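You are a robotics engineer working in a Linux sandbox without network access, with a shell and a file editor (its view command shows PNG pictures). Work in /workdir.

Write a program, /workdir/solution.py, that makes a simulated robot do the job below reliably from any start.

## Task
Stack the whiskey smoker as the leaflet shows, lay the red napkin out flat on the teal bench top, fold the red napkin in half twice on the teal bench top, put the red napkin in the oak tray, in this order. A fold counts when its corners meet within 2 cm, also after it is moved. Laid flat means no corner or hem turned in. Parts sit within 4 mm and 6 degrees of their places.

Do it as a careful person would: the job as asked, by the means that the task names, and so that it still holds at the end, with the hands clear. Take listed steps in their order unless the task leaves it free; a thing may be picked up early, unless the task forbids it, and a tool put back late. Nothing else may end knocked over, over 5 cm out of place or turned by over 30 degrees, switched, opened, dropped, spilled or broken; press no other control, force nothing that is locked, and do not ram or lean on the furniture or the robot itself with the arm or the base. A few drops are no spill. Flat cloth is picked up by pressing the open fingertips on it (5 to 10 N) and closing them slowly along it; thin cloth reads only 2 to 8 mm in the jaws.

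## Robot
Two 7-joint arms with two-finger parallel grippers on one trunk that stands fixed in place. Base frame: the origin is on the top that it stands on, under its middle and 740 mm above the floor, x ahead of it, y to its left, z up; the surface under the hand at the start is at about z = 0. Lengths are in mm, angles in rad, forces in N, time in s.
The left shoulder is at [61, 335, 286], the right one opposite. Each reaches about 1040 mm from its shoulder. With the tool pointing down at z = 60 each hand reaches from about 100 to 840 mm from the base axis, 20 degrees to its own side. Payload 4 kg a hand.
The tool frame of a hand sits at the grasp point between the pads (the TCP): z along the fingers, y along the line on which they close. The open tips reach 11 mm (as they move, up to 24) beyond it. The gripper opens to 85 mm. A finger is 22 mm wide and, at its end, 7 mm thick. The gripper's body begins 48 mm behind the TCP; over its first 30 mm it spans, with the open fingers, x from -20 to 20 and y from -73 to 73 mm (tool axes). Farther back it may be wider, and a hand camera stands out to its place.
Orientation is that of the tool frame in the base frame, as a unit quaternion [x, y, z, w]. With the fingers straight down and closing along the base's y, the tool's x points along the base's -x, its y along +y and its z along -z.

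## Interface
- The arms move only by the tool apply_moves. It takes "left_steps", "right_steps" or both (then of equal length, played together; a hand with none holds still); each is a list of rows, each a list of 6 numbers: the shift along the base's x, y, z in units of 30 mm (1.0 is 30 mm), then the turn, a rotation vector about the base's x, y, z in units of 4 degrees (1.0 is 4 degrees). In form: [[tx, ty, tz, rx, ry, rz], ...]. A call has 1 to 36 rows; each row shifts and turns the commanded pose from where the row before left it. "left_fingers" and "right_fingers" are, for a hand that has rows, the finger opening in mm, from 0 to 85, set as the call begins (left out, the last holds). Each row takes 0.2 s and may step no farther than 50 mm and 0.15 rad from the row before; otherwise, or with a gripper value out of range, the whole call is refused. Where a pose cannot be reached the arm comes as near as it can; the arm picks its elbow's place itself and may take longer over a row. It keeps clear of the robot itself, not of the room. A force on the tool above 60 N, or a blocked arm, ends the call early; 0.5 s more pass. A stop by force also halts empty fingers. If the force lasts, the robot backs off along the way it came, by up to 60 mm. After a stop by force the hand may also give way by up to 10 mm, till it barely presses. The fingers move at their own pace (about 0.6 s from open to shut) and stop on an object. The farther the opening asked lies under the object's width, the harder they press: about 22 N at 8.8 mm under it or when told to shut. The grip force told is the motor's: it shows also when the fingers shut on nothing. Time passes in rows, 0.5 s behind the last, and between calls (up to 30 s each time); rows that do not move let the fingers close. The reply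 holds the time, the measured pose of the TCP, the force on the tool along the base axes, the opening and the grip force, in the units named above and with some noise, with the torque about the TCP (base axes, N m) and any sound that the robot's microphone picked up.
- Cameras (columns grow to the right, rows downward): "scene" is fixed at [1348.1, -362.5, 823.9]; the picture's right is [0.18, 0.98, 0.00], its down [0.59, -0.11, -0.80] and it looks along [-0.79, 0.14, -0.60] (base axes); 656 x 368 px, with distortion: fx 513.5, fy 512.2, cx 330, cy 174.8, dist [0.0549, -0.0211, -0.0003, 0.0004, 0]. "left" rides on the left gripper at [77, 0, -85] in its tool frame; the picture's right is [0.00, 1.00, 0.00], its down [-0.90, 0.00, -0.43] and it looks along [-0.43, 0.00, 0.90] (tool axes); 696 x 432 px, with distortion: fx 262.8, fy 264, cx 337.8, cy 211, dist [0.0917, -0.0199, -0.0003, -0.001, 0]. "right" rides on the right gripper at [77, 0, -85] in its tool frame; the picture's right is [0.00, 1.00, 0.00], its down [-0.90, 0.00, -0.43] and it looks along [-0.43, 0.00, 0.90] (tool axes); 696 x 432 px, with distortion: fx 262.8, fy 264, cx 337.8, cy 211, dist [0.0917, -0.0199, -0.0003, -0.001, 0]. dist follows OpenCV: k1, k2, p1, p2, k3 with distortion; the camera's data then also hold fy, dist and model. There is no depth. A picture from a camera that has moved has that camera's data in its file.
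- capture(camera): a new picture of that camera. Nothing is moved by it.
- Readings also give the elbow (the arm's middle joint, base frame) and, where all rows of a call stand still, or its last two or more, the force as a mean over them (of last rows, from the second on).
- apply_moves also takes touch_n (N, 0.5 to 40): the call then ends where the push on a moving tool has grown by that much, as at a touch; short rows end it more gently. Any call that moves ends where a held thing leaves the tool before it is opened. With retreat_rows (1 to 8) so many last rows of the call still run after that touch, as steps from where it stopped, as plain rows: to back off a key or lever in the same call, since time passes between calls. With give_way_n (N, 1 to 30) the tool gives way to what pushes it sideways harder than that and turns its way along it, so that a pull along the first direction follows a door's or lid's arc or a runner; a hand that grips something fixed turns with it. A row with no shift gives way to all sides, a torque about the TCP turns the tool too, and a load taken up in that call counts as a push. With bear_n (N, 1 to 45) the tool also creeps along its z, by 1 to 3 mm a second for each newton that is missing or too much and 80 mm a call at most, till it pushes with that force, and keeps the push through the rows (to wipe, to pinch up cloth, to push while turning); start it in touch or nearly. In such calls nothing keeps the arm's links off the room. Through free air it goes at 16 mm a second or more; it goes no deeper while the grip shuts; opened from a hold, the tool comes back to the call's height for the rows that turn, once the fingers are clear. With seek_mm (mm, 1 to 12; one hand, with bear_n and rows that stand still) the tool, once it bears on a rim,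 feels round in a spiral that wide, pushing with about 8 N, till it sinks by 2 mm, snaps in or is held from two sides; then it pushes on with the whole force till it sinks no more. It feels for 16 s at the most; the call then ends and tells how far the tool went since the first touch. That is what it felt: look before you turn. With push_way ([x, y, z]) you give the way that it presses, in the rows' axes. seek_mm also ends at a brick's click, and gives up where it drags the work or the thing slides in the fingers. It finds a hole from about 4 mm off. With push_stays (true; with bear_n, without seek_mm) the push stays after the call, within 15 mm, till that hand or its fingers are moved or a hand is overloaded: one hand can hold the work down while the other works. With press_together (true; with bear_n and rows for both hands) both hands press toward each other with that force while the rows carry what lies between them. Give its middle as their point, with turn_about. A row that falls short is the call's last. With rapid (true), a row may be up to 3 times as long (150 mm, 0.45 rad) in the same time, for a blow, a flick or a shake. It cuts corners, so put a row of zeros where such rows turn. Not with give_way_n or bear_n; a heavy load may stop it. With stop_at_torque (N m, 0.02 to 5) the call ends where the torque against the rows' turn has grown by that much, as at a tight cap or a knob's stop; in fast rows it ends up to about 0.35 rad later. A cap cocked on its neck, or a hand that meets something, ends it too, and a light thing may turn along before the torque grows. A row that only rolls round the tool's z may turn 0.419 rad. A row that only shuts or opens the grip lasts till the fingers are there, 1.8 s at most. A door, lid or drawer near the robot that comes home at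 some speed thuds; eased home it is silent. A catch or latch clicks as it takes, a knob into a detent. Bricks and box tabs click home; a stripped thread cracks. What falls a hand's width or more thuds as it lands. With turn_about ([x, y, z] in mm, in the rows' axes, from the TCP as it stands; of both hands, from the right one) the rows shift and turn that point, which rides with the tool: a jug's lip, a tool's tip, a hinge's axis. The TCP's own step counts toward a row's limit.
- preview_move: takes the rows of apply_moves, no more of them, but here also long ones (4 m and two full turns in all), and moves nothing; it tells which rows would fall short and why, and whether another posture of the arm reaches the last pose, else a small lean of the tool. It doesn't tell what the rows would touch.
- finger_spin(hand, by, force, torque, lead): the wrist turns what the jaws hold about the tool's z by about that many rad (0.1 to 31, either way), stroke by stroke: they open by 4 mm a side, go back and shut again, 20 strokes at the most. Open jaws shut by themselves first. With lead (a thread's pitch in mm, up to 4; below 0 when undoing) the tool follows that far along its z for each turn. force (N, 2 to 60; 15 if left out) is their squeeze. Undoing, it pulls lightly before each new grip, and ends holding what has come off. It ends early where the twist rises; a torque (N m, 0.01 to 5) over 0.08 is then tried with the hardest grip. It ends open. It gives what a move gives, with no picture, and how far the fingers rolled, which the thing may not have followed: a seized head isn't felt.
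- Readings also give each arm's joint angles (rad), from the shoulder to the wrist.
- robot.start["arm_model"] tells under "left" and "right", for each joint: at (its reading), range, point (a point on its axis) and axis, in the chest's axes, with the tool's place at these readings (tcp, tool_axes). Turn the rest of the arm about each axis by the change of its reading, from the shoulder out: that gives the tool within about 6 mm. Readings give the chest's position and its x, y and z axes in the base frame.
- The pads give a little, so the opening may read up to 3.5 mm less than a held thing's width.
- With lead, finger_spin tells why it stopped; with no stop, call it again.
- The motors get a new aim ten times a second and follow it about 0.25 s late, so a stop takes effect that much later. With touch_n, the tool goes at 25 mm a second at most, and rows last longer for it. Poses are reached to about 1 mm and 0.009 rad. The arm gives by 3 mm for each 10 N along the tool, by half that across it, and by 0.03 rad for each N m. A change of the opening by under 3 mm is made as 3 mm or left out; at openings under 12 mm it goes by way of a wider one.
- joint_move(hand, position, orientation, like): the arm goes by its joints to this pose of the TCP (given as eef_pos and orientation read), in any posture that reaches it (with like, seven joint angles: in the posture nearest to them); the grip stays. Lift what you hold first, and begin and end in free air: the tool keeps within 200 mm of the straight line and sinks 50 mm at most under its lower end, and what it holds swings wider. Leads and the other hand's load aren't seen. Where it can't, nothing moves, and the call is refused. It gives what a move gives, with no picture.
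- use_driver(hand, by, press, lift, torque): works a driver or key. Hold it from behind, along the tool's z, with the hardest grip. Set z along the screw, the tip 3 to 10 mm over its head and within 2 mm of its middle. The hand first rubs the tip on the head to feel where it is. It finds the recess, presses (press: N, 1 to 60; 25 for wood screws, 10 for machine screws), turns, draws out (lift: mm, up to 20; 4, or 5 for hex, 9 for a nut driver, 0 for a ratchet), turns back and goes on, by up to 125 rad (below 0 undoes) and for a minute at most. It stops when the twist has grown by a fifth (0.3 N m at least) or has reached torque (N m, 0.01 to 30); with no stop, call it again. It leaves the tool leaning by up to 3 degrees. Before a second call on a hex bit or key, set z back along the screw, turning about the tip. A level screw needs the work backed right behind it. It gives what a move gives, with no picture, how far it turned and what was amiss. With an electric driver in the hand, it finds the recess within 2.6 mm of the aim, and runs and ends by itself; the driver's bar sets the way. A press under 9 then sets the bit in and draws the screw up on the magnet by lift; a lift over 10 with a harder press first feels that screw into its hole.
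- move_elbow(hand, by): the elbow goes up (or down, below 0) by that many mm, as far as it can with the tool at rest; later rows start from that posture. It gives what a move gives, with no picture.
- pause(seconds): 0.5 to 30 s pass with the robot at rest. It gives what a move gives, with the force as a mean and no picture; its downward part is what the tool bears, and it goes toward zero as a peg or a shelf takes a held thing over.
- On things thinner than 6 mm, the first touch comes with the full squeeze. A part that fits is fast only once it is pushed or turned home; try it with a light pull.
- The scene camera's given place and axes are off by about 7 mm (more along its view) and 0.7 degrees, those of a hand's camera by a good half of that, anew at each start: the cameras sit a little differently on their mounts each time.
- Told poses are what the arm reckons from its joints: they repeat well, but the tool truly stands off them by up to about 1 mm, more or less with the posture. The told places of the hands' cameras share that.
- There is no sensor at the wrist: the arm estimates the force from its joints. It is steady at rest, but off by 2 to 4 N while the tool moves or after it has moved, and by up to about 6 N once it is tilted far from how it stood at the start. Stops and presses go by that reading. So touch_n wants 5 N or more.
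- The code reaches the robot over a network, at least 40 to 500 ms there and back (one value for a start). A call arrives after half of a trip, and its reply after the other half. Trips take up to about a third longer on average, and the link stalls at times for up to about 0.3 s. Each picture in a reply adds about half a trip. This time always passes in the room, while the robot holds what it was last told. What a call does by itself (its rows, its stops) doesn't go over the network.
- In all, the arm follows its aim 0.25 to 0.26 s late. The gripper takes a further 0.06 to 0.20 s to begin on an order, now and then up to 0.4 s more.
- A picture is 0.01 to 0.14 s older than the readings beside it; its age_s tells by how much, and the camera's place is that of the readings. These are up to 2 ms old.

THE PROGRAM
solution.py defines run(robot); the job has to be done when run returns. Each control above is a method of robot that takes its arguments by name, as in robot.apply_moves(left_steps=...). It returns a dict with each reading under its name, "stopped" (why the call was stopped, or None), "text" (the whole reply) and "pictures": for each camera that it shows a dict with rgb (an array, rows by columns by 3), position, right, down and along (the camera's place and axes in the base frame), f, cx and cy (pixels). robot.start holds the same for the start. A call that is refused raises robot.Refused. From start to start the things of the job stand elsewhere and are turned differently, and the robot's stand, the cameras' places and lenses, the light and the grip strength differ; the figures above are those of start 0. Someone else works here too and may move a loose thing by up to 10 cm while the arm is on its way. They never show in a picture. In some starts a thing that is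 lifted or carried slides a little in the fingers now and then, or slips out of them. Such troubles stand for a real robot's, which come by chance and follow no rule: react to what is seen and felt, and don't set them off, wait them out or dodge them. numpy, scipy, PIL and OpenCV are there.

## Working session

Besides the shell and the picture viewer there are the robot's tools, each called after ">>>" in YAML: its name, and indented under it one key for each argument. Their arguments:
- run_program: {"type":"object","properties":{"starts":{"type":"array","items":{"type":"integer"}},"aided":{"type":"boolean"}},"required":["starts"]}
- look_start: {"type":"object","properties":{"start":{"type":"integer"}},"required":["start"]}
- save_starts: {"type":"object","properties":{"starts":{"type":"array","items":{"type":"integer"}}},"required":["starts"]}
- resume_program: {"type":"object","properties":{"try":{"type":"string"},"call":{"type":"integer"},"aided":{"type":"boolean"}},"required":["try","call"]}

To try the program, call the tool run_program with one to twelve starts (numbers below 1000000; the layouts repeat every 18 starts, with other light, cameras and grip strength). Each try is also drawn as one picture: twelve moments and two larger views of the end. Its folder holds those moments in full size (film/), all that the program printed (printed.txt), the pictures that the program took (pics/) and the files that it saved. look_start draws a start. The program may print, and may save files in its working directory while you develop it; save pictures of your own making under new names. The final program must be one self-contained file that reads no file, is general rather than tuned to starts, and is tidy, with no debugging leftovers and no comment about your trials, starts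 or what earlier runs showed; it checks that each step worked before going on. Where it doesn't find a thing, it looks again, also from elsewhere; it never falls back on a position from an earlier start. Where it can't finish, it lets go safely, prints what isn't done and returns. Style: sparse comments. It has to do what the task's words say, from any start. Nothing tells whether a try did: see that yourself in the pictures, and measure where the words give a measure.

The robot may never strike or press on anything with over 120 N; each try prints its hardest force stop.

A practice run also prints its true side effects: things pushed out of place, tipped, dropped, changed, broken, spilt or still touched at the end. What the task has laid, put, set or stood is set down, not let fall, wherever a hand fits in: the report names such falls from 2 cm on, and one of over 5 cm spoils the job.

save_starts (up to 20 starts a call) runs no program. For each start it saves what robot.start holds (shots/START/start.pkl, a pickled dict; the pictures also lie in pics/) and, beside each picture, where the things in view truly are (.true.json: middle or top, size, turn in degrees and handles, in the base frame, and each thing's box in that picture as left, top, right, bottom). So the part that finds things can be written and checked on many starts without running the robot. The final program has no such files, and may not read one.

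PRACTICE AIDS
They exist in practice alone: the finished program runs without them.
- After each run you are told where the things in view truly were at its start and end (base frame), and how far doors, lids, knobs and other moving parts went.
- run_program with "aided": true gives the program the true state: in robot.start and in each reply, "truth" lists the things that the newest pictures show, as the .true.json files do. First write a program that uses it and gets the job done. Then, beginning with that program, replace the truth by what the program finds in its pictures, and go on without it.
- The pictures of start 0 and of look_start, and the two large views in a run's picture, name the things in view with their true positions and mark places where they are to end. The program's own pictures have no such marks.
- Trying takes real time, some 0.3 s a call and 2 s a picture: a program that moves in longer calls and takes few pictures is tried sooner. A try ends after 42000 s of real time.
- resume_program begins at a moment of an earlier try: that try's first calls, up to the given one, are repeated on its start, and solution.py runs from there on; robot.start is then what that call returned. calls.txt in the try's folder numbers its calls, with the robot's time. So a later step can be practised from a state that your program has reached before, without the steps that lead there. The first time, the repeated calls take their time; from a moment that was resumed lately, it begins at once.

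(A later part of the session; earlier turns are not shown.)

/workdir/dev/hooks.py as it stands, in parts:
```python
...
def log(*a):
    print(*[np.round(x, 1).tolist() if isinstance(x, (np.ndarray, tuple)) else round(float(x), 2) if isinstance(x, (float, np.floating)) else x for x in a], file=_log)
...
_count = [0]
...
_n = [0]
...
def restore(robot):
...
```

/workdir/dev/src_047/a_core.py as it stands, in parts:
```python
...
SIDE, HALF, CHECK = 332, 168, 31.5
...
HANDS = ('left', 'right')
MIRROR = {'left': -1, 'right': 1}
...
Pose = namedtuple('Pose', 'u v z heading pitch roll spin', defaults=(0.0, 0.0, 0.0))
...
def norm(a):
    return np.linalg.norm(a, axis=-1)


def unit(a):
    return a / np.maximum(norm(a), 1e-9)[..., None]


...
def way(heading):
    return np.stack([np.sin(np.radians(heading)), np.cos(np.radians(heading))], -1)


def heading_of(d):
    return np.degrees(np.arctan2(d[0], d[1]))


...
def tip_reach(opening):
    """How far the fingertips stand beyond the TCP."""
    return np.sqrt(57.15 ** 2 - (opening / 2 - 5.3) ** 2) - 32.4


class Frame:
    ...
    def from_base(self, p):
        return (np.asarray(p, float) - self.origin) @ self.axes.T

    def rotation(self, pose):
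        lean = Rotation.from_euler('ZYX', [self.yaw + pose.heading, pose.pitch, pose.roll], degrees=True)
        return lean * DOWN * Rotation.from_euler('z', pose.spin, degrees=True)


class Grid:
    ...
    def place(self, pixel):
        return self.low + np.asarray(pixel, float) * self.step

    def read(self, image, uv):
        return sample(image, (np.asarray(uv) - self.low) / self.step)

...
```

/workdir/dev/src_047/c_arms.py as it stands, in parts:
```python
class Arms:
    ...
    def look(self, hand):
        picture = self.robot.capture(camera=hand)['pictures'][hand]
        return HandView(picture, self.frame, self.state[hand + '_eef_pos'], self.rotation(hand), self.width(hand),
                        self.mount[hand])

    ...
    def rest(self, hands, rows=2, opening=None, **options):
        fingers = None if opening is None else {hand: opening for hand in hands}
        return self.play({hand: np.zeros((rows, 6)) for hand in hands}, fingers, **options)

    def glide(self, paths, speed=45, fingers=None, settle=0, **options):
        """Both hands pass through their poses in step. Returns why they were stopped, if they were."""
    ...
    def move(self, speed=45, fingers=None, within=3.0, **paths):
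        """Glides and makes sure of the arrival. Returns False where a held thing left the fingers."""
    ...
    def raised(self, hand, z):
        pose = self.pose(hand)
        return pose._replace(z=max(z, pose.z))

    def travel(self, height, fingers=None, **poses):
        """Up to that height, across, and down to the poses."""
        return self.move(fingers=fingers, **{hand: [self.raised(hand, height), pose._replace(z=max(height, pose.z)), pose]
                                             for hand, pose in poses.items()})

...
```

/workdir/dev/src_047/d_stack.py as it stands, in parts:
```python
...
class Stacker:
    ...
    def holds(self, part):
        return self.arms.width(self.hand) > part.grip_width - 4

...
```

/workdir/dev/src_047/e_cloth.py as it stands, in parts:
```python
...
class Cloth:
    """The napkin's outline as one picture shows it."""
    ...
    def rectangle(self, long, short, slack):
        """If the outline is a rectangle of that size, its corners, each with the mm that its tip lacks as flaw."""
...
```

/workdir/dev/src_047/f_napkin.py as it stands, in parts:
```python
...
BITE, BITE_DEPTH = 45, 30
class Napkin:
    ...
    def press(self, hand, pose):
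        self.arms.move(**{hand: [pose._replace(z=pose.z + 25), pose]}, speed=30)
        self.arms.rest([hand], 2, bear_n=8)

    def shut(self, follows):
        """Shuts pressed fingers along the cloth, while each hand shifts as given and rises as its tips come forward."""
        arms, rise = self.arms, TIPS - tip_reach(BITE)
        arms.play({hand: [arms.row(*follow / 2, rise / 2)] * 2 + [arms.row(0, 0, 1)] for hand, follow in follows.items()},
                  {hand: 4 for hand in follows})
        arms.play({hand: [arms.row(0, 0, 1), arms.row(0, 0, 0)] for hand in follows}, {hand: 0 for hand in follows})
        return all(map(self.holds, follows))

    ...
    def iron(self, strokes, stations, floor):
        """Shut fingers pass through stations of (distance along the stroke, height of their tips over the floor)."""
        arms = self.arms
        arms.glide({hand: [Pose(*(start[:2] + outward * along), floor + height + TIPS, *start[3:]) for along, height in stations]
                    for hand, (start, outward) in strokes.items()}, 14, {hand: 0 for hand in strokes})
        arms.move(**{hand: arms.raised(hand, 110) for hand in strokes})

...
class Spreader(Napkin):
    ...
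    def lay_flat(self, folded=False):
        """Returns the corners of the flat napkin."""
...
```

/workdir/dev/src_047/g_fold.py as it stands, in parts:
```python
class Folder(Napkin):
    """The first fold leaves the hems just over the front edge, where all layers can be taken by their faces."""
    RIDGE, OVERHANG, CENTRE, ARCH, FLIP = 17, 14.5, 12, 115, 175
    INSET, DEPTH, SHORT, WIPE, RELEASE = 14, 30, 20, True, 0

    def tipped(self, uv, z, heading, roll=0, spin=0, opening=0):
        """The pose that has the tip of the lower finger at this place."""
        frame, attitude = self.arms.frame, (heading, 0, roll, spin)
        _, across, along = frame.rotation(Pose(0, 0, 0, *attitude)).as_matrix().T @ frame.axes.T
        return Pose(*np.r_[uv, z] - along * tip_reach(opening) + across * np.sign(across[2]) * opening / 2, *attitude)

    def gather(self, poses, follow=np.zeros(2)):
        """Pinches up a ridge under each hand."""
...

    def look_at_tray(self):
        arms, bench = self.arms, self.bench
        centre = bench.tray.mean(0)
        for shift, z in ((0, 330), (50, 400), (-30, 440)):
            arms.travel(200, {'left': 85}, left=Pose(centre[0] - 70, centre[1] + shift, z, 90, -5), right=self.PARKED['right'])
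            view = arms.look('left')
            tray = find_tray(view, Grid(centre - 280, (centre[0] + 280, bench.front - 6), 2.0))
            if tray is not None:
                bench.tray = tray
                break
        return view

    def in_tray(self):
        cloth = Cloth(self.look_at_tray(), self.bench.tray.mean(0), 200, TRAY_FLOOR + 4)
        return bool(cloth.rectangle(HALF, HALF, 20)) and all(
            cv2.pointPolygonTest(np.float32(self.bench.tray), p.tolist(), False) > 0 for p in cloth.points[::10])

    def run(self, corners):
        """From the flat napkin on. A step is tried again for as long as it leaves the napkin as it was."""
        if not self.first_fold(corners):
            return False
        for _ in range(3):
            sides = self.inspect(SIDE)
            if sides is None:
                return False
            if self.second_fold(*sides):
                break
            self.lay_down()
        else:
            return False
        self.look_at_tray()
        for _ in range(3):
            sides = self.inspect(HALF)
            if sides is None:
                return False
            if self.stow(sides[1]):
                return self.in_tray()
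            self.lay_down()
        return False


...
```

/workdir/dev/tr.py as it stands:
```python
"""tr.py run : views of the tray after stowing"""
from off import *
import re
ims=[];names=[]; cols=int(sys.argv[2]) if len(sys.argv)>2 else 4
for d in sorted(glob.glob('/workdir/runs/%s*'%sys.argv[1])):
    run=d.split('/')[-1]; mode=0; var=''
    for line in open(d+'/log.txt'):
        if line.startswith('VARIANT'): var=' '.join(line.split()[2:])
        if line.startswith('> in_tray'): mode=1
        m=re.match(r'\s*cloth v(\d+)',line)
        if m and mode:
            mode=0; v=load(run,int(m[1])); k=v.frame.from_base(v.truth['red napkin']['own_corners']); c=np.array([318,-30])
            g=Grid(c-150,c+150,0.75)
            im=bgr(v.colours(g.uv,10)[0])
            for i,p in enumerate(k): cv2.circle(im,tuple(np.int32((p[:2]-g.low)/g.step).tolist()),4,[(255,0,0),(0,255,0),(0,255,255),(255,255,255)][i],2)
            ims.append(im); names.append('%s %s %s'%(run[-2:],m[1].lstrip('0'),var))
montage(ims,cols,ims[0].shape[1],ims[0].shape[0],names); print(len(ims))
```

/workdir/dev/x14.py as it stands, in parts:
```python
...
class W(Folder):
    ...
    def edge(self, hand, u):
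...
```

View /workdir/view/b.png

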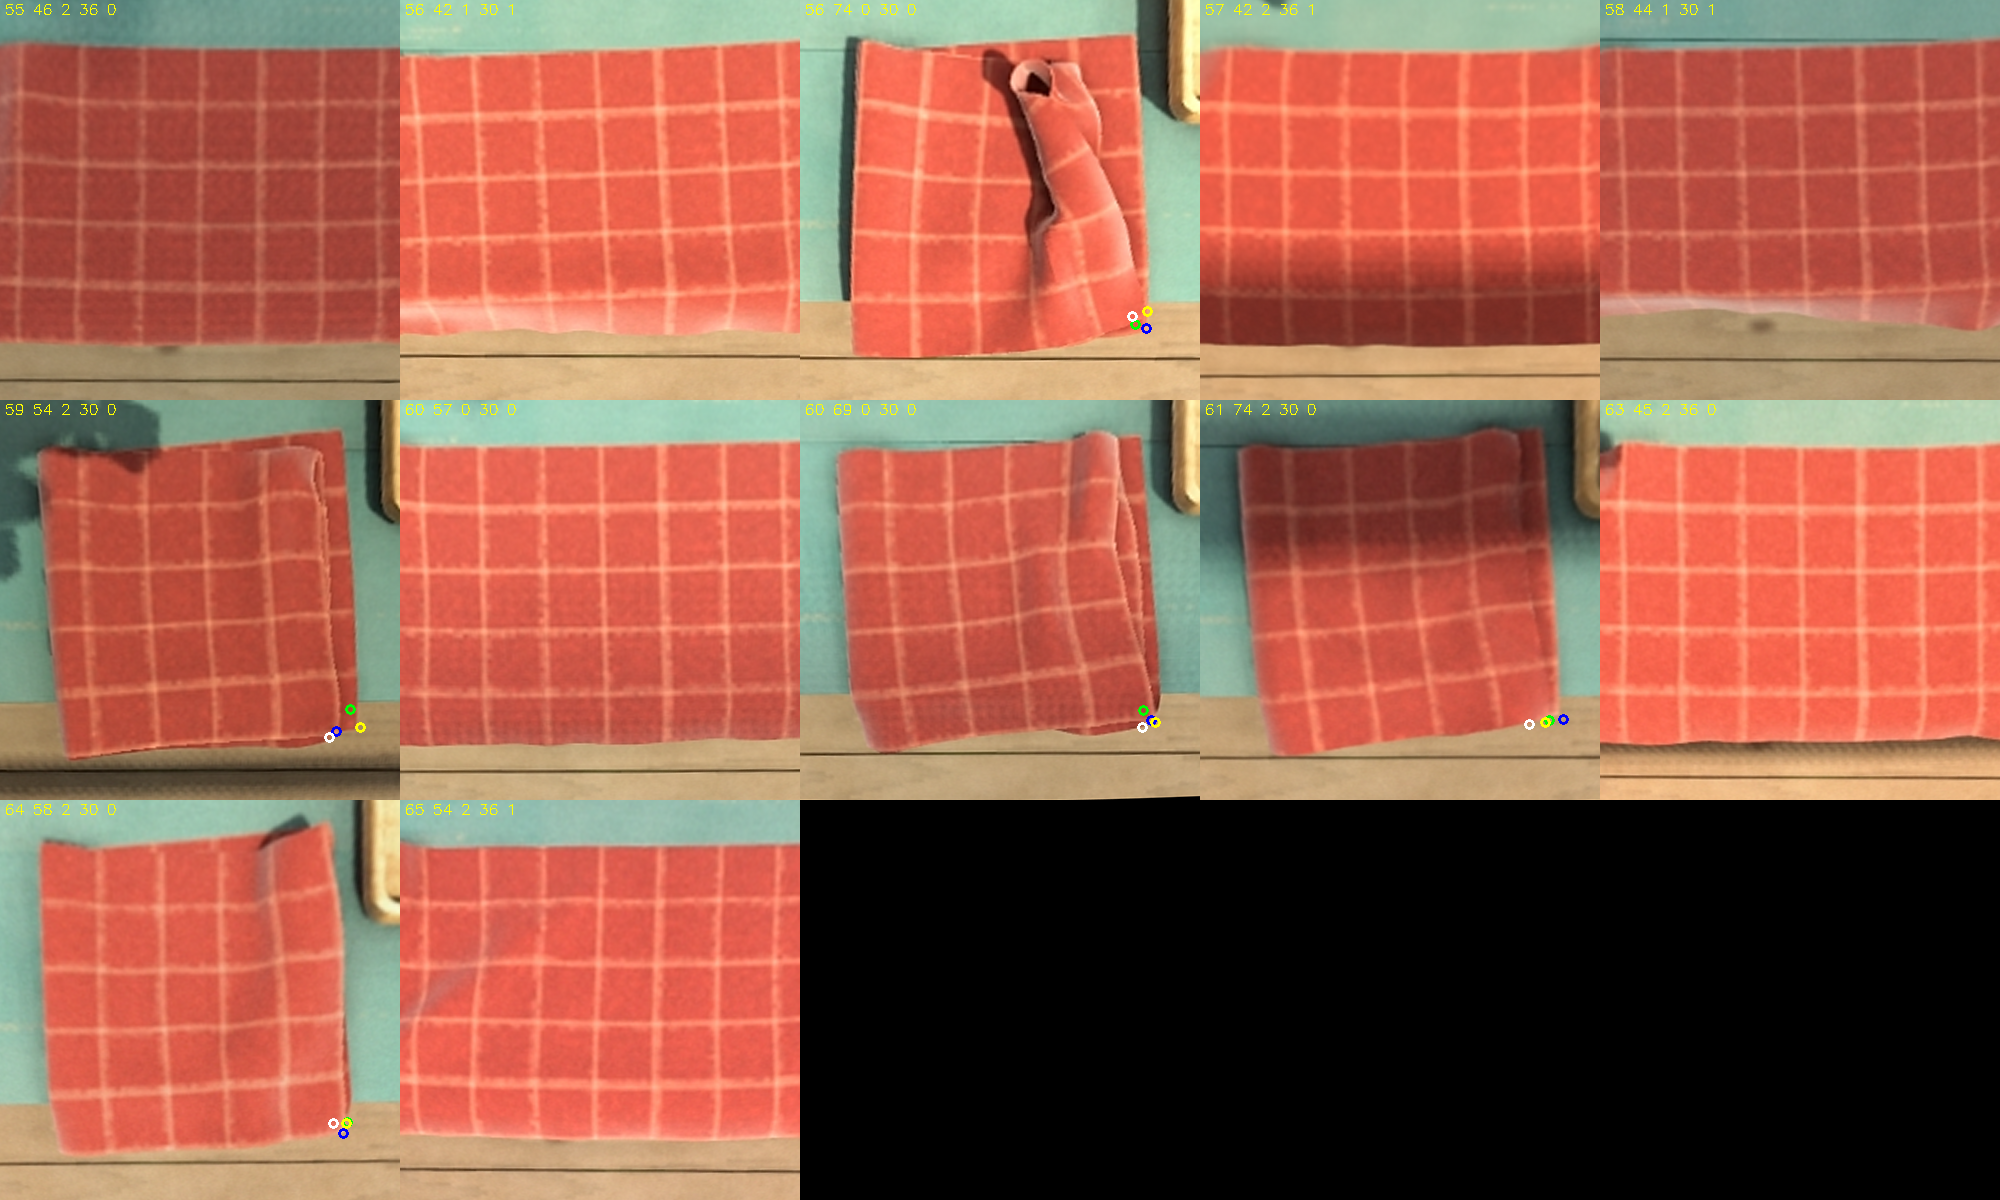

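View /workdir/view/a.png

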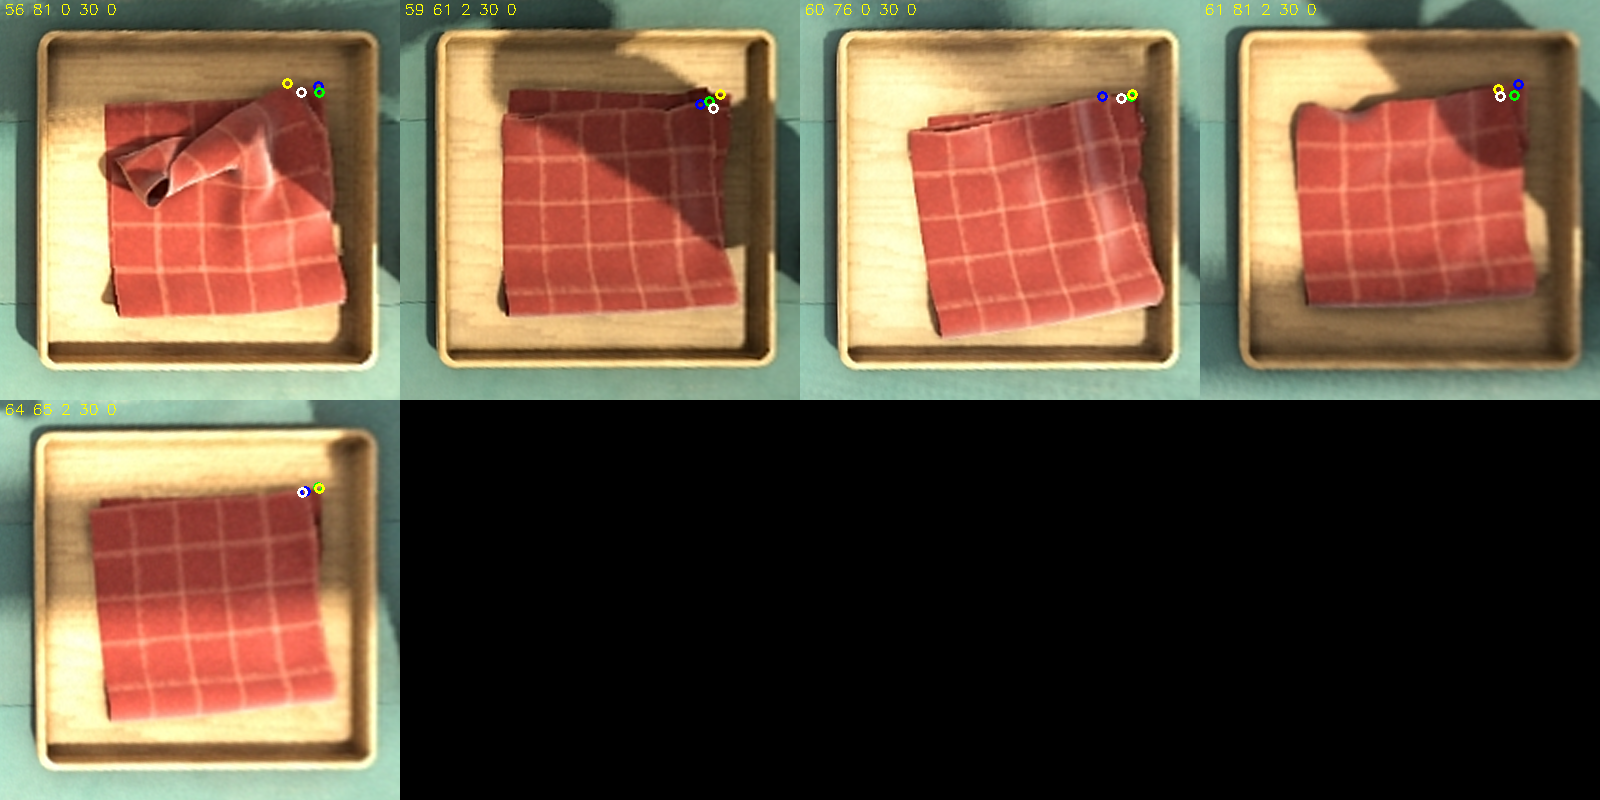

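```bash
cd /workdir/dev && python3 tr.py 046
```

```text
12
```

View /workdir/view/a.png

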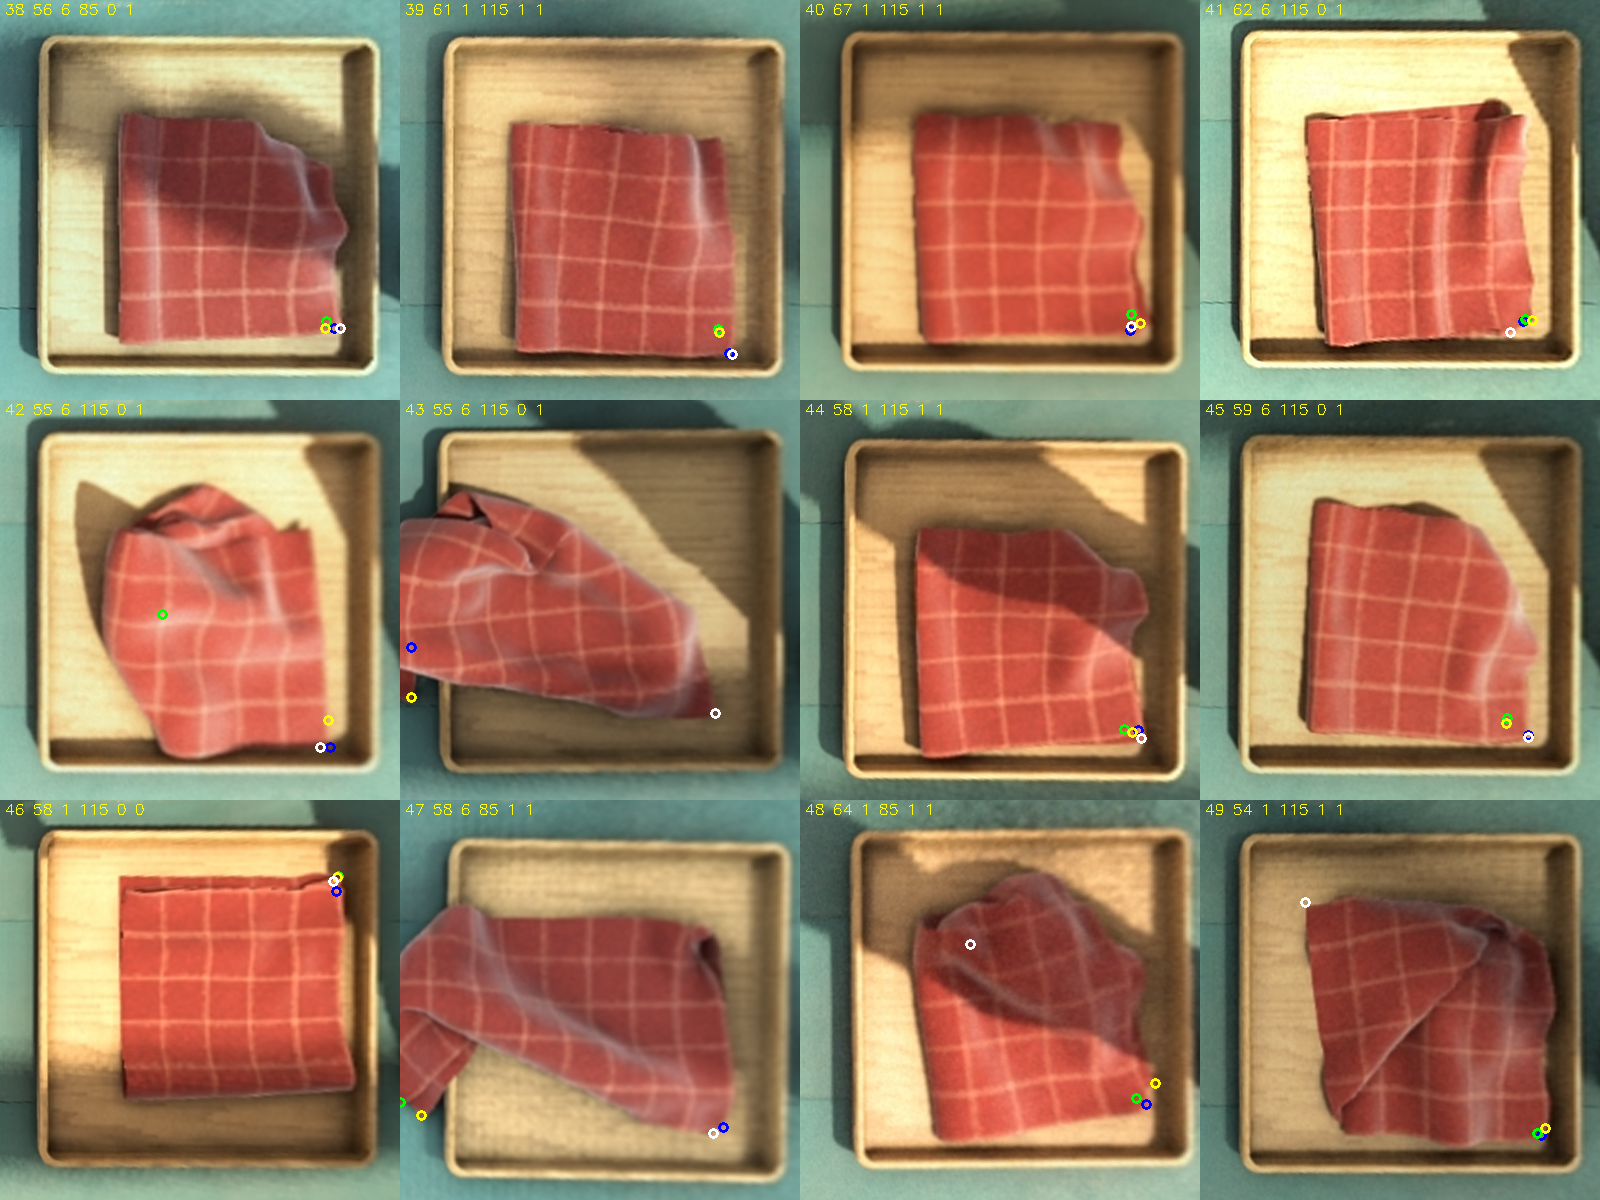

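```bash
cd /workdir && grep -n "^FLAT" runs/047_start*/log.txt | head -20 && python3 - <<'P'
p='src/g_fold.py'; s=open(p).read()
head=s[:s.index("    def tipped(")]
tail=s[s.index("    def look_at_tray("):]
mid='''    def tipped(self, uv, z, heading, roll=0, spin=0, opening=0, pitch=0):
        """The pose that has the tip of the lower finger at this place."""
        frame, attitude = self.arms.frame, (heading, pitch, roll, spin)
        _, across, along = frame.rotation(Pose(0, 0, 0, *attitude)).as_matrix().T @ frame.axes.T
        return Pose(*np.r_[uv, z] - along * tip_reach(opening) + across * np.sign(across[2]) * opening / 2, *attitude)

    def leaning(self, uv, z, heading, slant):
        """Shut fingertips at this place, with the fingers pointing toward the front edge by that many degrees."""
        (across, along), slant = way(heading), np.radians(slant)
        return self.tipped(uv, z, heading, np.degrees(-np.arcsin(across * np.sin(slant))),
                           pitch=np.degrees(-np.arctan(along * np.tan(slant))))

    def first_fold(self, corners):
        """Pinches the middles of the side hems and draws the hanging halves up over the front edge."""
        arms, front, poses = self.arms, self.bench.front, {}
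        for hand in HANDS:
            back, fore = sorted(sorted((c.place for c in corners), key=lambda p: MIRROR[hand] * p[0])[:2], key=lambda p: p[1])
            along = heading_of(fore - back)
            poses[hand] = Pose(*(back + fore) / 2 + self.INSET * way(along + 90 * MIRROR[hand]), tip_reach(BITE) + 4, along + 90)
        arms.travel(150, {hand: BITE for hand in HANDS}, **{hand: pose._replace(z=60) for hand, pose in poses.items()})
        for hand, pose in poses.items():
            self.press(hand, pose)
        if not self.shut({hand: np.zeros(2) for hand in HANDS}):
            return None
        left, right = (np.array(arms.pose(hand)[:2]) for hand in HANDS)
        half, middle, flap = norm(left - right) / 2 + 1, (left + right) / 2, SIDE / 2 - self.RIDGE
        end = front + self.OVERHANG - flap
        stations = [(*middle, flap + 30, 0)] + [(self.CENTRE, *station) for station in (
            (front + 40, flap + 30, 0), (front + 40, flap - 60, 0), (front - 20, 45, 15), (end + 25, 25, 30), (end, 8, 30))]
        if not arms.move(speed=30, **{hand: [self.leaning((u - MIRROR[hand] * half, v), z, 90, slant) for u, v, z, slant in stations]
                                      for hand in HANDS}):
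            return None
        self.slip_off('left', (self.CENTRE + half, end), 1)
        return np.array([self.CENTRE - half, end])

    def slip_off(self, hand, tips, floor):
        """Opens a hand that holds the crease, draws it off backward and presses the crease down."""
        arms, end = self.arms, self.arms.pose(hand)
        arms.rest([hand], 2, 18)
        arms.move(speed=10, within=8, **{hand: [end._replace(v=end.v - run, z=end.z + rise) for run, rise in ((14, 3), (30, 30))]})
        start = Pose(*tips, 80, end.heading)
        arms.move(**{hand: start._replace(v=start.v - 15)})
        self.iron({hand: (start, way(180))}, [(-12, 37), (-12, 15), (9, 15), (9, -1), (9, -1.5), (9, 9)], floor)

    def inspect(self, length):
        """If the napkin lies folded at the front, the ends of its back side and of its front side, from right to left."""
        arms, front = self.arms, self.bench.front
        centre = self.CENTRE + (SIDE - length) / 2
        arms.travel(150, {'left': 85}, left=Pose(centre, front - 85, 240, 180))
        cloth = Cloth(arms.look('left'), (centre, front - 110), 270, 3)
        corners = cloth.rectangle(length, HALF, 26)
        if corners is None or max(c.flaw for c in corners) > 30:
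            return None
        corners.sort(key=lambda c: c.place[1])
        back, fore = (np.array(sorted((c.place for c in side), key=lambda p: p[0])) for side in (corners[:2], corners[2:]))
        return (back, fore) if abs(heading_of(fore[1] - fore[0]) - 90) < 20 else None

    def grip_hems(self, u, heading, roll, spin=0):
        """The slanted left hand takes all layers where they stand out over the edge. Returns the place of its tips."""
        arms, opening = self.arms, 44
        tips = np.array([u, self.bench.front + 2.5 + 11 * abs(way(heading)[1])])

        def at(gap, z, width=opening):
            return self.tipped(tips + (0, gap), z, heading, roll, spin, width)

        arms.travel(150, {'left': opening}, left=at(40, -25))
        arms.move(left=[at(1, -25), at(1, 2)], speed=10, within=1.5)
        arms.glide({'left': [at(0, 3, 0)]}, opening / 4 + 1, {'left': 0})
        arms.rest(['left'], 2)
        return tips if self.holds('left') else None

    def drop_hems(self):
        """Opens the slanted left hand a little and draws it off the hems."""
        arms = self.arms
        pose = arms.pose('left')._replace(z=arms.pose('left').z + 4)
        arms.glide({'left': [pose]}, 3, {'left': 14}, settle=1)
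        u, v = way(pose.heading - 90)
        arms.move(left=[pose._replace(u=pose.u + u * run, v=pose.v + v * run, z=pose.z + rise)
                        for run, rise in ((25, 5), (40, 25))], speed=12, within=8)
        arms.move(left=[arms.raised('left', 110), Pose(pose.u + 40 * u, pose.v + 40 * v, 160, 110)], within=8)

    def second_fold(self, crease, back, fore):
        """Turns the right half over like a page: the left hand takes its hems, the right one still has its crease."""
        arms, along = self.arms, unit(fore[1] - fore[0])
        hems = self.grip_hems(fore[0, 0] + self.INSET, 116, 62, -self.FLIP)
        if hems is None:
            self.drop_hems()
            return False
        runs = [along * ((fore[0] + fore[1] - 2 * hems) @ along), back[1] + (-self.INSET, self.RIDGE - 2) - crease]
        left, right = [], []
        for angle in np.linspace(0, np.pi, 13)[1:]:
            share, rise, turned = (1 - np.cos(angle)) / 2, np.sin(angle), np.sin(angle / 2)
            left.append(self.tipped(hems + share * runs[0] - (0, 6 * rise), 3 + 9 * share + self.ARCH * rise,
                                    116 - 40 * share ** 2, 62 + 30 * rise * (1 - 0.6 * share), -self.FLIP * (1 - turned)))
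            right.append(self.leaning(crease + share * runs[1] + (0, self.SLACK * rise), 8 + 4 * share + self.ARCH * rise,
                                      90 + 180 * turned, 30 + 15 * rise))
        if not arms.move(left=left, right=right, speed=25):
            return False
        self.slip_off('right', crease + runs[1], 4)
        self.drop_hems()
        arms.travel(190, right=self.PARKED['right'])
        return True

    def stow(self, fore):
        """Takes the four tips and trails the napkin into the tray along a diagonal."""
        arms, centre = self.arms, self.bench.tray.mean(0)
        tips = self.grip_hems(fore[1, 0] - 19, 97, 70)
        if tips is None:
            self.drop_hems()
            return False
        path = [self.tipped(tips + (5, -15), 60, 104, 50), self.tipped(tips + (20, -45), 100, 150, 15)]
        path += [self.tipped(centre + (-10, -5) + along * way(137), z, 180) for along, z in ((-100, 100), (0, 90), (64, 45), (90, 18))]
        if not arms.move(left=path, speed=25, within=8):
            return False
        arms.rest(['left'], 2, 16)
        pose = arms.pose('left')
        arms.move(left=[pose._replace(u=pose.u + 10, z=pose.z + 8), pose._replace(u=pose.u + 12, z=120)], speed=15, within=8)
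        return True

'''
head=head.replace("""    RIDGE, OVERHANG, CENTRE, ARCH, FLIP = 17, 14.5, 12, 115, 175
    INSET, DEPTH, SHORT, WIPE, RELEASE = 14, 30, 20, True, 0
""","""    RIDGE, INSET, OVERHANG, CENTRE, ARCH, FLIP, SLACK = 17, 13, 13, 12, 115, 175, 8
""")
old=tail[tail.index("        if not self.first_fold(corners):"):tail.index("        self.look_at_tray()\n        for _ in range(3):")]
tail=tail.replace(old,'''        crease = self.first_fold(corners)
        for _ in range(3):
            sides = self.inspect(SIDE) if crease is not None and self.holds('right') else None
            if sides is None:
                return False
            if self.second_fold(crease, *sides):
                break
        else:
            return False
''')
open(p,'w').write(head+mid+tail)
P
cat > dev/x21.py <<'P'
_rect = Cloth.rectangle
def _r(s, *a):
    k = _rect(s, *a); log('box', a, k and [(np.round(c.place).tolist(), round(c.flaw)) for c in k]); return k
Cloth.rectangle = _r

def snap(arms, tag):
    p = arms.robot.capture(camera='scene')['pictures']['scene']; _n[0] += 1
    cv2.imwrite('scene%03d.png' % _n[0], p['rgb'][..., ::-1])
    for t in arms.robot.truth:
        if t['name'] == 'red napkin':
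            c = arms.frame.from_base(t['own_corners']); log('RES', tag, np.round(c).astype(int).tolist(), 'top', t['top_z'], 'max %.0f' % cdist(c, c).max(), 's', _n[0])
            return cdist(c, c).max()

def after(cls, name):
    f = getattr(cls, name)
    def g(s, *a, **k):
        arms = getattr(s, 'arms', s)
        caller = sys._getframe(1).f_code.co_name
        if name == 'move' and caller == 'second_fold' and SPLIT:
            for a0, a1 in ((0, 3), (3, 6), (6, 9)):
                arms.glide({h: k[h][a0:a1] for h in HANDS}, 25); log('  J', np.round(arms.state['right_joint angles'], 1)); snap(arms, 'turn'); arms.look('left')
            k = dict(k, **{h: k[h][9:] for h in HANDS})
        r = f(s, *a, **k)
        if name == 'move' and caller not in ('first_fold', 'second_fold', 'stow'): return r
        snap(arms, caller if name == 'move' else name)
        if caller == 'second_fold' and name in ('move', 'slip_off'): arms.look('right')
        if name == 'grip_hems' or name == 'move' and 'left' in k: arms.look('left')
        return r
    setattr(cls, name, g)
for n in ('grip_hems', 'drop_hems', 'slip_off'): after(Folder, n)
after(Arms, 'move')
SPLIT = True

def run(robot):
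    np.random.seed(0)
    arms, bench = restore(robot)
    s, f = Spreader(arms, bench), Folder(arms, bench)
    k = s.lay_flat(False); log('FLAT call', _count[0])
    ok = f.run(k); log('RUN', bool(ok)); print(int(bool(ok)), round(snap(arms, 'end')))
P
dev/build.sh x21 047_start56
```

```text
runs/047_start55/log.txt:297:FLAT call 170
runs/047_start55/log.txt:545:FLAT call 302
runs/047_start56/log.txt:244:FLAT call 141
runs/047_start56/log.txt:539:FLAT call 299
runs/047_start57/log.txt:261:FLAT call 146
runs/047_start58/log.txt:278:FLAT call 157
runs/047_start59/log.txt:297:FLAT call 171
runs/047_start60/log.txt:247:FLAT call 144
runs/047_start60/log.txt:430:FLAT call 239
runs/047_start61/log.txt:589:FLAT call 324
runs/047_start62/log.txt:300:FLAT call 183
runs/047_start63/log.txt:258:FLAT call 154
runs/047_start64/log.txt:353:FLAT call 204
runs/047_start65/log.txt:418:FLAT call 229
built
```

>>> resume_program:
  try: "047_start56"
  call: 141
  aided: true

```text
start 56: the program ran to its end; ended at 326 s after 74 calls; force stops 0; side effects: none; picture: runs/048_start56/film.png
truly, at the start (base frame, mm): slate coaster middle [586.0, -248.0, 9.0], turned 144.0 degrees; tasting glass middle [740.0, -219.0, 33.0], turned 102.0 degrees; smoker chimney middle [705.0, -340.0, 18.0], turned 163.0 degrees; chip basket middle [564.0, -416.0, 12.0], turned 151.0 degrees; smoker lid middle [467.0, -295.0, 16.0], turned 140.0 degrees; red napkin middle [398.0, -69.0, 21.0], its own corners [[453.0, -134.0, 1.0], [340.0, -124.0, 1.0], [337.0, 47.0, 1.0], [497.0, -27.0, 1.0]], 31% lying open; teal bench top top [318.0, -177.0, 0.0], turned 135.0 degrees; tray top [173.0, 152.0, 6.0], turned 135.0 degrees; leaflet middle [442.0, -504.0, 133.0], turned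 134.0 degrees; oak tray middle [173.0, 152.0, 13.0], turned 135.0 degrees
truly, at the end (base frame, mm): slate coaster middle [599.0, -326.0, 9.0], turned 144.0 degrees; tasting glass middle [600.0, -325.0, 44.0], turned 101.0 degrees; smoker chimney middle [600.0, -326.0, 87.0], turned 165.0 degrees; smoker lid middle [599.0, -326.0, 121.0], turned 104.0 degrees; red napkin middle [170.0, 146.0, 12.0], its own corners [[65.0, 144.0, 20.0], [71.0, 154.0, 7.0], [62.0, 152.0, 20.0], [65.0, 144.0, 19.0]], 25% lying open; teal bench top top [318.0, -177.0, 0.0], turned 135.0 degrees; tray top [173.0, 152.0, 6.0], turned 135.0 degrees; oak tray middle [173.0, 152.0, 13.0], turned 135.0 degrees; leaflet middle [442.0, -504.0, 133.0], turned 134.0 degrees
1 17
```

```bash
cd /workdir && d=$(ls -d runs/048*) && echo $d && grep -vE 'NAP|cloth v' $d/log.txt | cut -c1-170 | sed -n '/^FLAT/,$p'
```

```text
runs/048_start56
FLAT call 4
> first_fold
 #5 t224 l(133.8 -7.0 59.8 h90 p0 r-0 s0) w45.2 g0 Fz-1 r(-171.9 -11.7 60.2 h89 p-0 r0 s0) w45.2 g0 Fz3  
 #6 t226 l(134.7 -6.3 25.9 h90 p0 r-0 s0) w45.2 g0 Fz0  
 #7 t226 l(134.2 -6.3 23.2 h90 p-0 r0 s0) w45.6 g1 Fz7 {'bear_n': 8} 
 #8 t228 r(-172.2 -10.9 25.7 h89 p-1 r0 s0) w45.2 g0 Fz-1  
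 #9 t228 r(-172.4 -10.0 23.1 h89 p-1 r-0 s0) w46.0 g2 Fz9 {'bear_n': 8} 
 #10 t230 l(133.9 -6.4 25.5 h90 p0 r0 s0) w2.3 g8 Fz4 r(-173.1 -10.2 25.9 h89 p-0 r-0 s0) w2.3 g11 Fz7  
 #11 t231 l(134.2 -6.3 25.6 h90 p-0 r1 s0) w2.0 g32 Fz2 r(-173.1 -10.1 25.9 h89 p-0 r-0 s0) w2.0 g31 Fz5  
 #12 t238 l(167.0 42.6 28.1 h90 p-0 r-30 s0) w2.0 g32 Fz0 r(-141.6 41.4 26.3 h90 p0 r-30 s0) w2.0 g32 Fz1  
 #13 t238 l(166.9 42.2 29.4 h90 p0 r-30 s0) w2.0 g32 Fz0 r(-142.1 42.1 29.8 h90 p-0 r-30 s0) w2.0 g32 Fz1  
RES first_fold [[-147, 201, -7], [178, 196, -13], [182, 202, -8], [-146, 201, -6]] top 22.0 max 330 s 2
  look left v003 g
 #16 t240 l(166.8 42.3 29.3 h90 p0 r-30 s0) w17.9 g0 Fz0  
 #17 t242 l(166.3 12.1 59.6 h90 p0 r-30 s0) w17.9 g0 Fz-1  
 #18 t244 l(166.7 38.8 80.1 h90 p0 r-0 s0) w17.9 g0 Fz-1  
 #19 t247 l(167.0 45.1 34.6 h90 p0 r-0 s0) w0.0 g25 Fz-2  
 #20 t248 l(166.5 45.4 110.5 h90 p0 r0 s0) w0.0 g25 Fz-2  
RES slip_off [[-147, 201, -6], [179, 195, -13], [182, 202, -8], [-146, 201, -6]] top 22.0 max 330 s 4
< first_fold [-142.6, 54.0]
 #22 t251 l(12.5 104.3 239.1 h180 p-0 r-0 s0) w85.0 g0 Fz1  
  look left v005 inspect
box [332, 168, 26] [([184.0, 40.0], 3), ([183.0, 203.0], 6), ([-151.0, 204.0], 8), ([-149.0, 38.0], 9)]
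> second_fold [-142.6, 54.0] [[-149.2, 38.1], [184.2, 40.0]] [[-151.0, 203.9], [183.1, 203.0]]
> grip_hems -138.0 116 62 -175
 #24 t259 l(-132.5 246.1 4.3 h118 p0 r62 s-174) w44.5 g0 Fz-1  
 #25 t261 l(-132.3 206.3 31.8 h116 p-0 r62 s-175) w44.5 g0 Fz-2  
 #26 t263 l(-128.8 216.9 17.8 h116 p0 r63 s-175) w1.6 g32 Fz4  
 #27 t264 l(-128.7 216.8 17.8 h116 p0 r63 s-175) w1.6 g32 Fz4  
RES grip_hems [[-149, 199, 1], [179, 195, -13], [182, 202, -8], [-144, 201, 8]] top 22.0 max 331 s 6
  look left v007 g
< grip_hems [-138.0, 197.3]
 #30 t267 l(-82.3 213.7 86.6 h115 p-0 r81 s-108) w1.6 g31 Fz-1 r(-97.2 44.8 109.0 h159 p39 r-14 s0) w2.0 g32 Fz-0  
  J [0.2, 0.6, -0.1, 2.2, 0.7, -0.4, -0.5]
RES turn [[-102, 189, 90], [171, 195, -13], [175, 202, -7], [-95, 193, 90]] top 107.0 max 293 s 8
  look left v009 g
 #33 t270 l(23.1 215.1 124.7 h106 p0 r83 s-51) w1.6 g32 Fz-1 r(14.5 45.2 141.6 h217 p39 r25 s0) w2.0 g32 Fz1  
  J [0.8, 0.5, 0.3, 2.4, 0.4, -0.5, 0.2]
RES turn [[16, 184, 133], [172, 194, -13], [176, 202, -8], [20, 191, 127]] top 140.0 max 214 s 10
  look left v011 g
 #36 t273 l(123.6 216.3 100.1 h87 p0 r72 s-13) w1.6 g32 Fz-0 r(124.9 43.5 111.6 h256 p11 r40 s0) w2.0 g32 Fz1  
  J [1.4, 0.6, 0.5, 2.3, 0.2, -0.4, 0.7]
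RES turn [[133, 181, 91], [172, 194, -13], [176, 202, -8], [131, 195, 94]] top 109.0 max 114 s 12
  look left v013 g
 #39 t275 l(165.4 216.9 22.5 h76 p-0 r62 s0) w1.6 g32 Fz-1 r(171.2 43.4 32.8 h270 p0 r30 s0) w2.3 g32 Fz2  
RES second_fold [[181, 186, 5], [172, 194, -13], [177, 202, -8], [177, 199, 12]] top 24.0 max 26 s 14
  look right v015 g
  look left v016 g
 #43 t277 r(171.5 43.0 32.9 h270 p-0 r29 s0) w18.3 g0 Fz1  
 #44 t279 r(171.0 13.6 63.2 h270 p0 r30 s0) w18.3 g0 Fz1  
 #45 t280 r(171.5 39.2 79.7 h270 p-0 r0 s0) w18.3 g0 Fz-0  
 #46 t283 r(170.8 46.9 37.7 h270 p0 r0 s0) w0.0 g24 Fz-1  
 #47 t284 r(171.1 46.7 110.7 h270 p0 r0 s0) w0.0 g24 Fz-0  
RES slip_off [[181, 188, 6], [172, 194, -13], [177, 202, -8], [175, 199, 12]] top 21.0 max 26 s 17
  look right v018 g
> drop_hems
 #50 t286 l(164.9 217.2 27.0 h76 p-0 r62 s-0) w13.7 g0 Fz-2  
 #51 t288 l(155.4 256.2 52.9 h76 p0 r62 s-0) w13.7 g0 Fz-3  
 #52 t291 l(156.0 256.6 160.7 h110 p0 r0 s0) w13.7 g0 Fz-1  
RES drop_hems [[182, 200, -3], [172, 193, -14], [178, 203, -7], [177, 200, -3]] top 16.0 max 16 s 19
 #54 t295 r(-230.0 -60.2 329.1 h135 p-0 r0 s0) w0.0 g24 Fz1  
< second_fold True
 #55 t298 l(249.0 -31.2 329.5 h90 p-5 r-0 s0) w85.0 g0 Fz-2 r(-229.5 -59.7 329.9 h135 p-0 r-0 s0) w0.0 g24 Fz-1  
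  look left v020 look_at_tray
 #57 t302 l(93.0 106.0 238.7 h180 p-0 r0 s0) w85.0 g0 Fz-0  
  look left v021 inspect
box [168, 168, 26] [([190.0, 42.0], 5), ([183.0, 206.0], 8), ([13.0, 207.0], 2), ([19.0, 33.0], 2)]
> stow [[13.2, 206.7], [183.5, 205.5]]
> grip_hems 164.48 97 70
 #59 t307 l(166.1 246.1 4.1 h97 p0 r70 s0) w43.7 g0 Fz0  
 #60 t309 l(166.1 208.3 30.1 h97 p0 r70 s-0) w43.7 g0 Fz-2  
 #61 t310 l(167.6 216.0 12.2 h97 p-0 r70 s0) w2.7 g31 Fz2  
 #62 t311 l(167.6 216.1 12.2 h97 p-0 r70 s0) w2.7 g32 Fz2  
RES grip_hems [[180, 206, 9], [168, 190, 2], [180, 202, 7], [179, 201, 7]] top 15.0 max 21 s 22
  look left v023 g
< grip_hems [164.5, 193.8]
 #65 t318 l(368.5 -101.7 41.8 h180 p7 r-9 s0) w2.7 g32 Fz0  
RES stow [[370, -112, 29], [374, -103, 15], [371, -114, 27], [370, -112, 25]] top 32.0 max 17 s 24
  look left v025 g
 #68 t320 l(368.5 -101.4 42.1 h180 p6 r-9 s0) w16.0 g0 Fz-1  
 #69 t321 l(381.0 -101.6 120.3 h180 p6 r-9 s0) w16.0 g0 Fz-2  
RES stow [[389, -113, 20], [392, -102, 7], [397, -110, 20], [389, -113, 19]] top 29.0 max 17 s 26
  look left v027 g
< stow True
> in_tray
 #72 t326 l(248.0 -31.4 329.6 h90 p-5 r0 s0) w85.0 g0 Fz-2 r(-229.6 -59.8 330.1 h135 p0 r-0 s0) w0.0 g24 Fz0  
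  look left v028 look_at_tray
box [168, 168, 20] [([409.0, -114.0], 8), ([392.0, 47.0], 0), ([223.0, 38.0], 3), ([235.0, -113.0], 1)]
< in_tray True
RUN True
RES end [[389, -113, 20], [392, -102, 7], [397, -110, 20], [389, -113, 19]] top 29.0 max 17 s 29
```

```bash
cd /workdir/dev && python3 sq.py 048 2 1 && cp ../view/a.png ../view/b.png && python3 tr.py 048 && cp ../view/a.png ../view/c.png && python3 sq.py 048 1 1 && python3 - <<'P'
import cv2, numpy as np
ims=[cv2.imread('/workdir/view/%s.png'%n) for n in 'abc']
h=400
ims=[cv2.resize(i[:, :int(i.shape[0]*1.9)] if k==0 else i[:, :i.shape[0]],None,fx=h/i.shape[0],fy=h/i.shape[0]) for k,i in enumerate(ims)]
top=np.hstack(ims)
sc=[cv2.imread('/workdir/runs/048_start56/scene%03d.png'%n)[60:330,120:480] for n in (8,10,12,14)]
bot=np.hstack(sc); bot=cv2.resize(bot,(top.shape[1],int(bot.shape[0]*top.shape[1]/bot.shape[1])))
cv2.imwrite('/workdir/view/a.png',np.vstack([top,bot]))
P
```

```text
1
1
1
```

View /workdir/view/a.png

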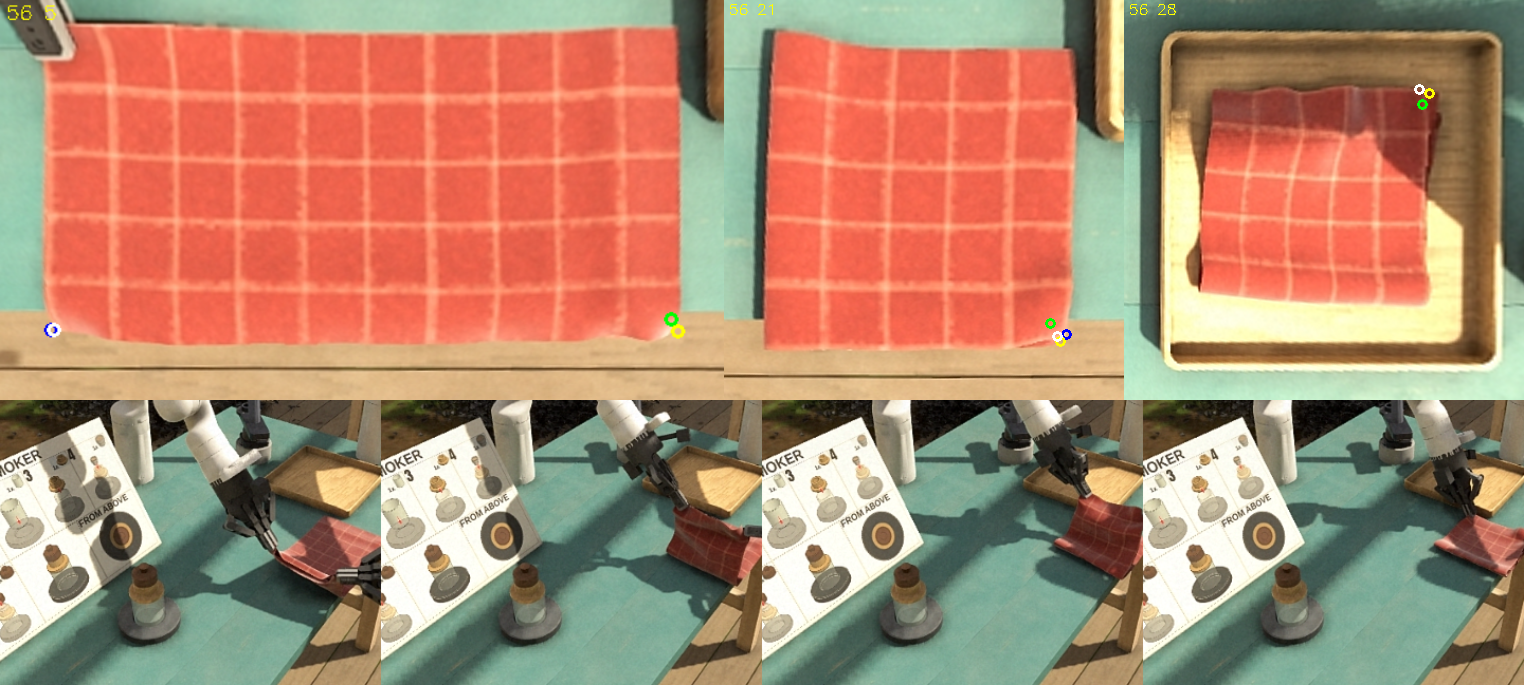

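```bash
cd /workdir/runs && tail -32 047_start65/log.txt | cut -c1-200; echo; grep -n "add" 047_start54/log.txt | head; sed -n '/chimney/,$p' 047_start54/log.txt | cut -c1-150 | head -100
```

```text
> trail True
 #275 t457 r(-229.8 -60.1 330.4 h135 p-0 r0 s0) w85.1 g0 Fz-2  
> take
 #276 t461 l(144.9 164.4 94.0 h135 p-0 r0 s0) w44.8 g0 Fz0  
> pinch left 135.24
  look left v057 pinch
  cloth v057 area 0.18 whole 0 (179 201 f1.9)
  NAP [[-151, 205, -7], [168, 197, 2], [183, 202, -7], [-143, 191, -11]] open 0.48 top 17.0
 #278 t462 l(145.9 164.8 26.8 h135 p0 r-0 s0) w44.8 g0 Fz1  
 #279 t463 l(146.0 164.6 23.8 h135 p0 r-0 s0) w44.8 g1 Fz3 {'bear_n': 8} 
 #280 t464 l(130.5 149.1 27.1 h135 p0 r-0 s0) w2.0 g19 Fz1  
 #281 t465 l(130.2 149.3 27.9 h135 p0 r-0 s0) w2.0 g37 Fz1  
< pinch True
< take True
 #282 t468 l(27.2 127.1 307.9 h135 p0 r-0 s0) w2.0 g38 Fz0  
 #283 t470 l(40.6 85.2 260.1 h135 p0 r0 s0) w2.0 g38 Fz1  
 #284 t470 l(41.8 80.5 253.6 h136 p1 r0 s0) w2.0 g38 Fz1  
 #285 t471 l(43.4 75.4 247.1 h136 p1 r1 s0) w2.0 g38 Fz-0  
BLOCKED a pose is out of reach
> recover
 #286 t472 l(43.3 75.3 246.9 h136 p1 r1 s0) w2.0 g37 Fz-0  
 #287 t473 l(43.3 75.3 246.9 h136 p1 r1 s0) w2.0 g38 Fz-0  
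   J [[3.1, -0.9, 1.6, 1.5, 0.9, 1.6, -1.4]] was [3.1, -0.9, 1.6, 1.5, 0.9, 1.6, -1.4]
 #288 t474 r(-230.0 -60.3 330.3 h135 p-0 r0 s0) w85.1 g0 Fz-2  
 #289 t475 r(-230.0 -60.3 330.3 h135 p-0 r0 s0) w85.1 g0 Fz-2  
   J [[0.4, 0.4, 0.3, 1.2, -0.1, 1.5, -0.0]] was [0.4, 0.4, 0.3, 1.2, -0.1, 1.5, -0.0]
> lay_down
 #290 t476 l(44.0 72.5 248.1 h133 p1 r1 s0) w2.0 g38 Fz1 r(-229.6 -60.0 330.0 h135 p-0 r-0 s0) w85.1 g0 Fz1  
 #291 t476 l(44.2 69.8 243.7 h132 p1 r1 s0) w2.0 g38 Fz0 r(-229.8 -60.1 330.0 h135 p-0 r-0 s0) w85.1 g0 Fz1  
 #292 t477 l(44.0 67.9 240.9 h131 p1 r2 s0) w2.0 g38 Fz2 r(-229.7 -60.0 330.0 h135 p-0 r-0 s0) w85.1 g0 Fz1  
 #293 t478 l(45.0 65.9 237.8 h131 p1 r2 s0) w2.0 g38 Fz2 r(-230.0 -60.3 330.0 h135 p-0 r-0 s0) w85.1 g0 Fz2  
FAILED a pose is out of reach

29:> add
61:> add
142:    self.add(part)
146:  File "solution.py", line 843, in add
<run_path>.Failed: the smoker chimney could not be picked up
```

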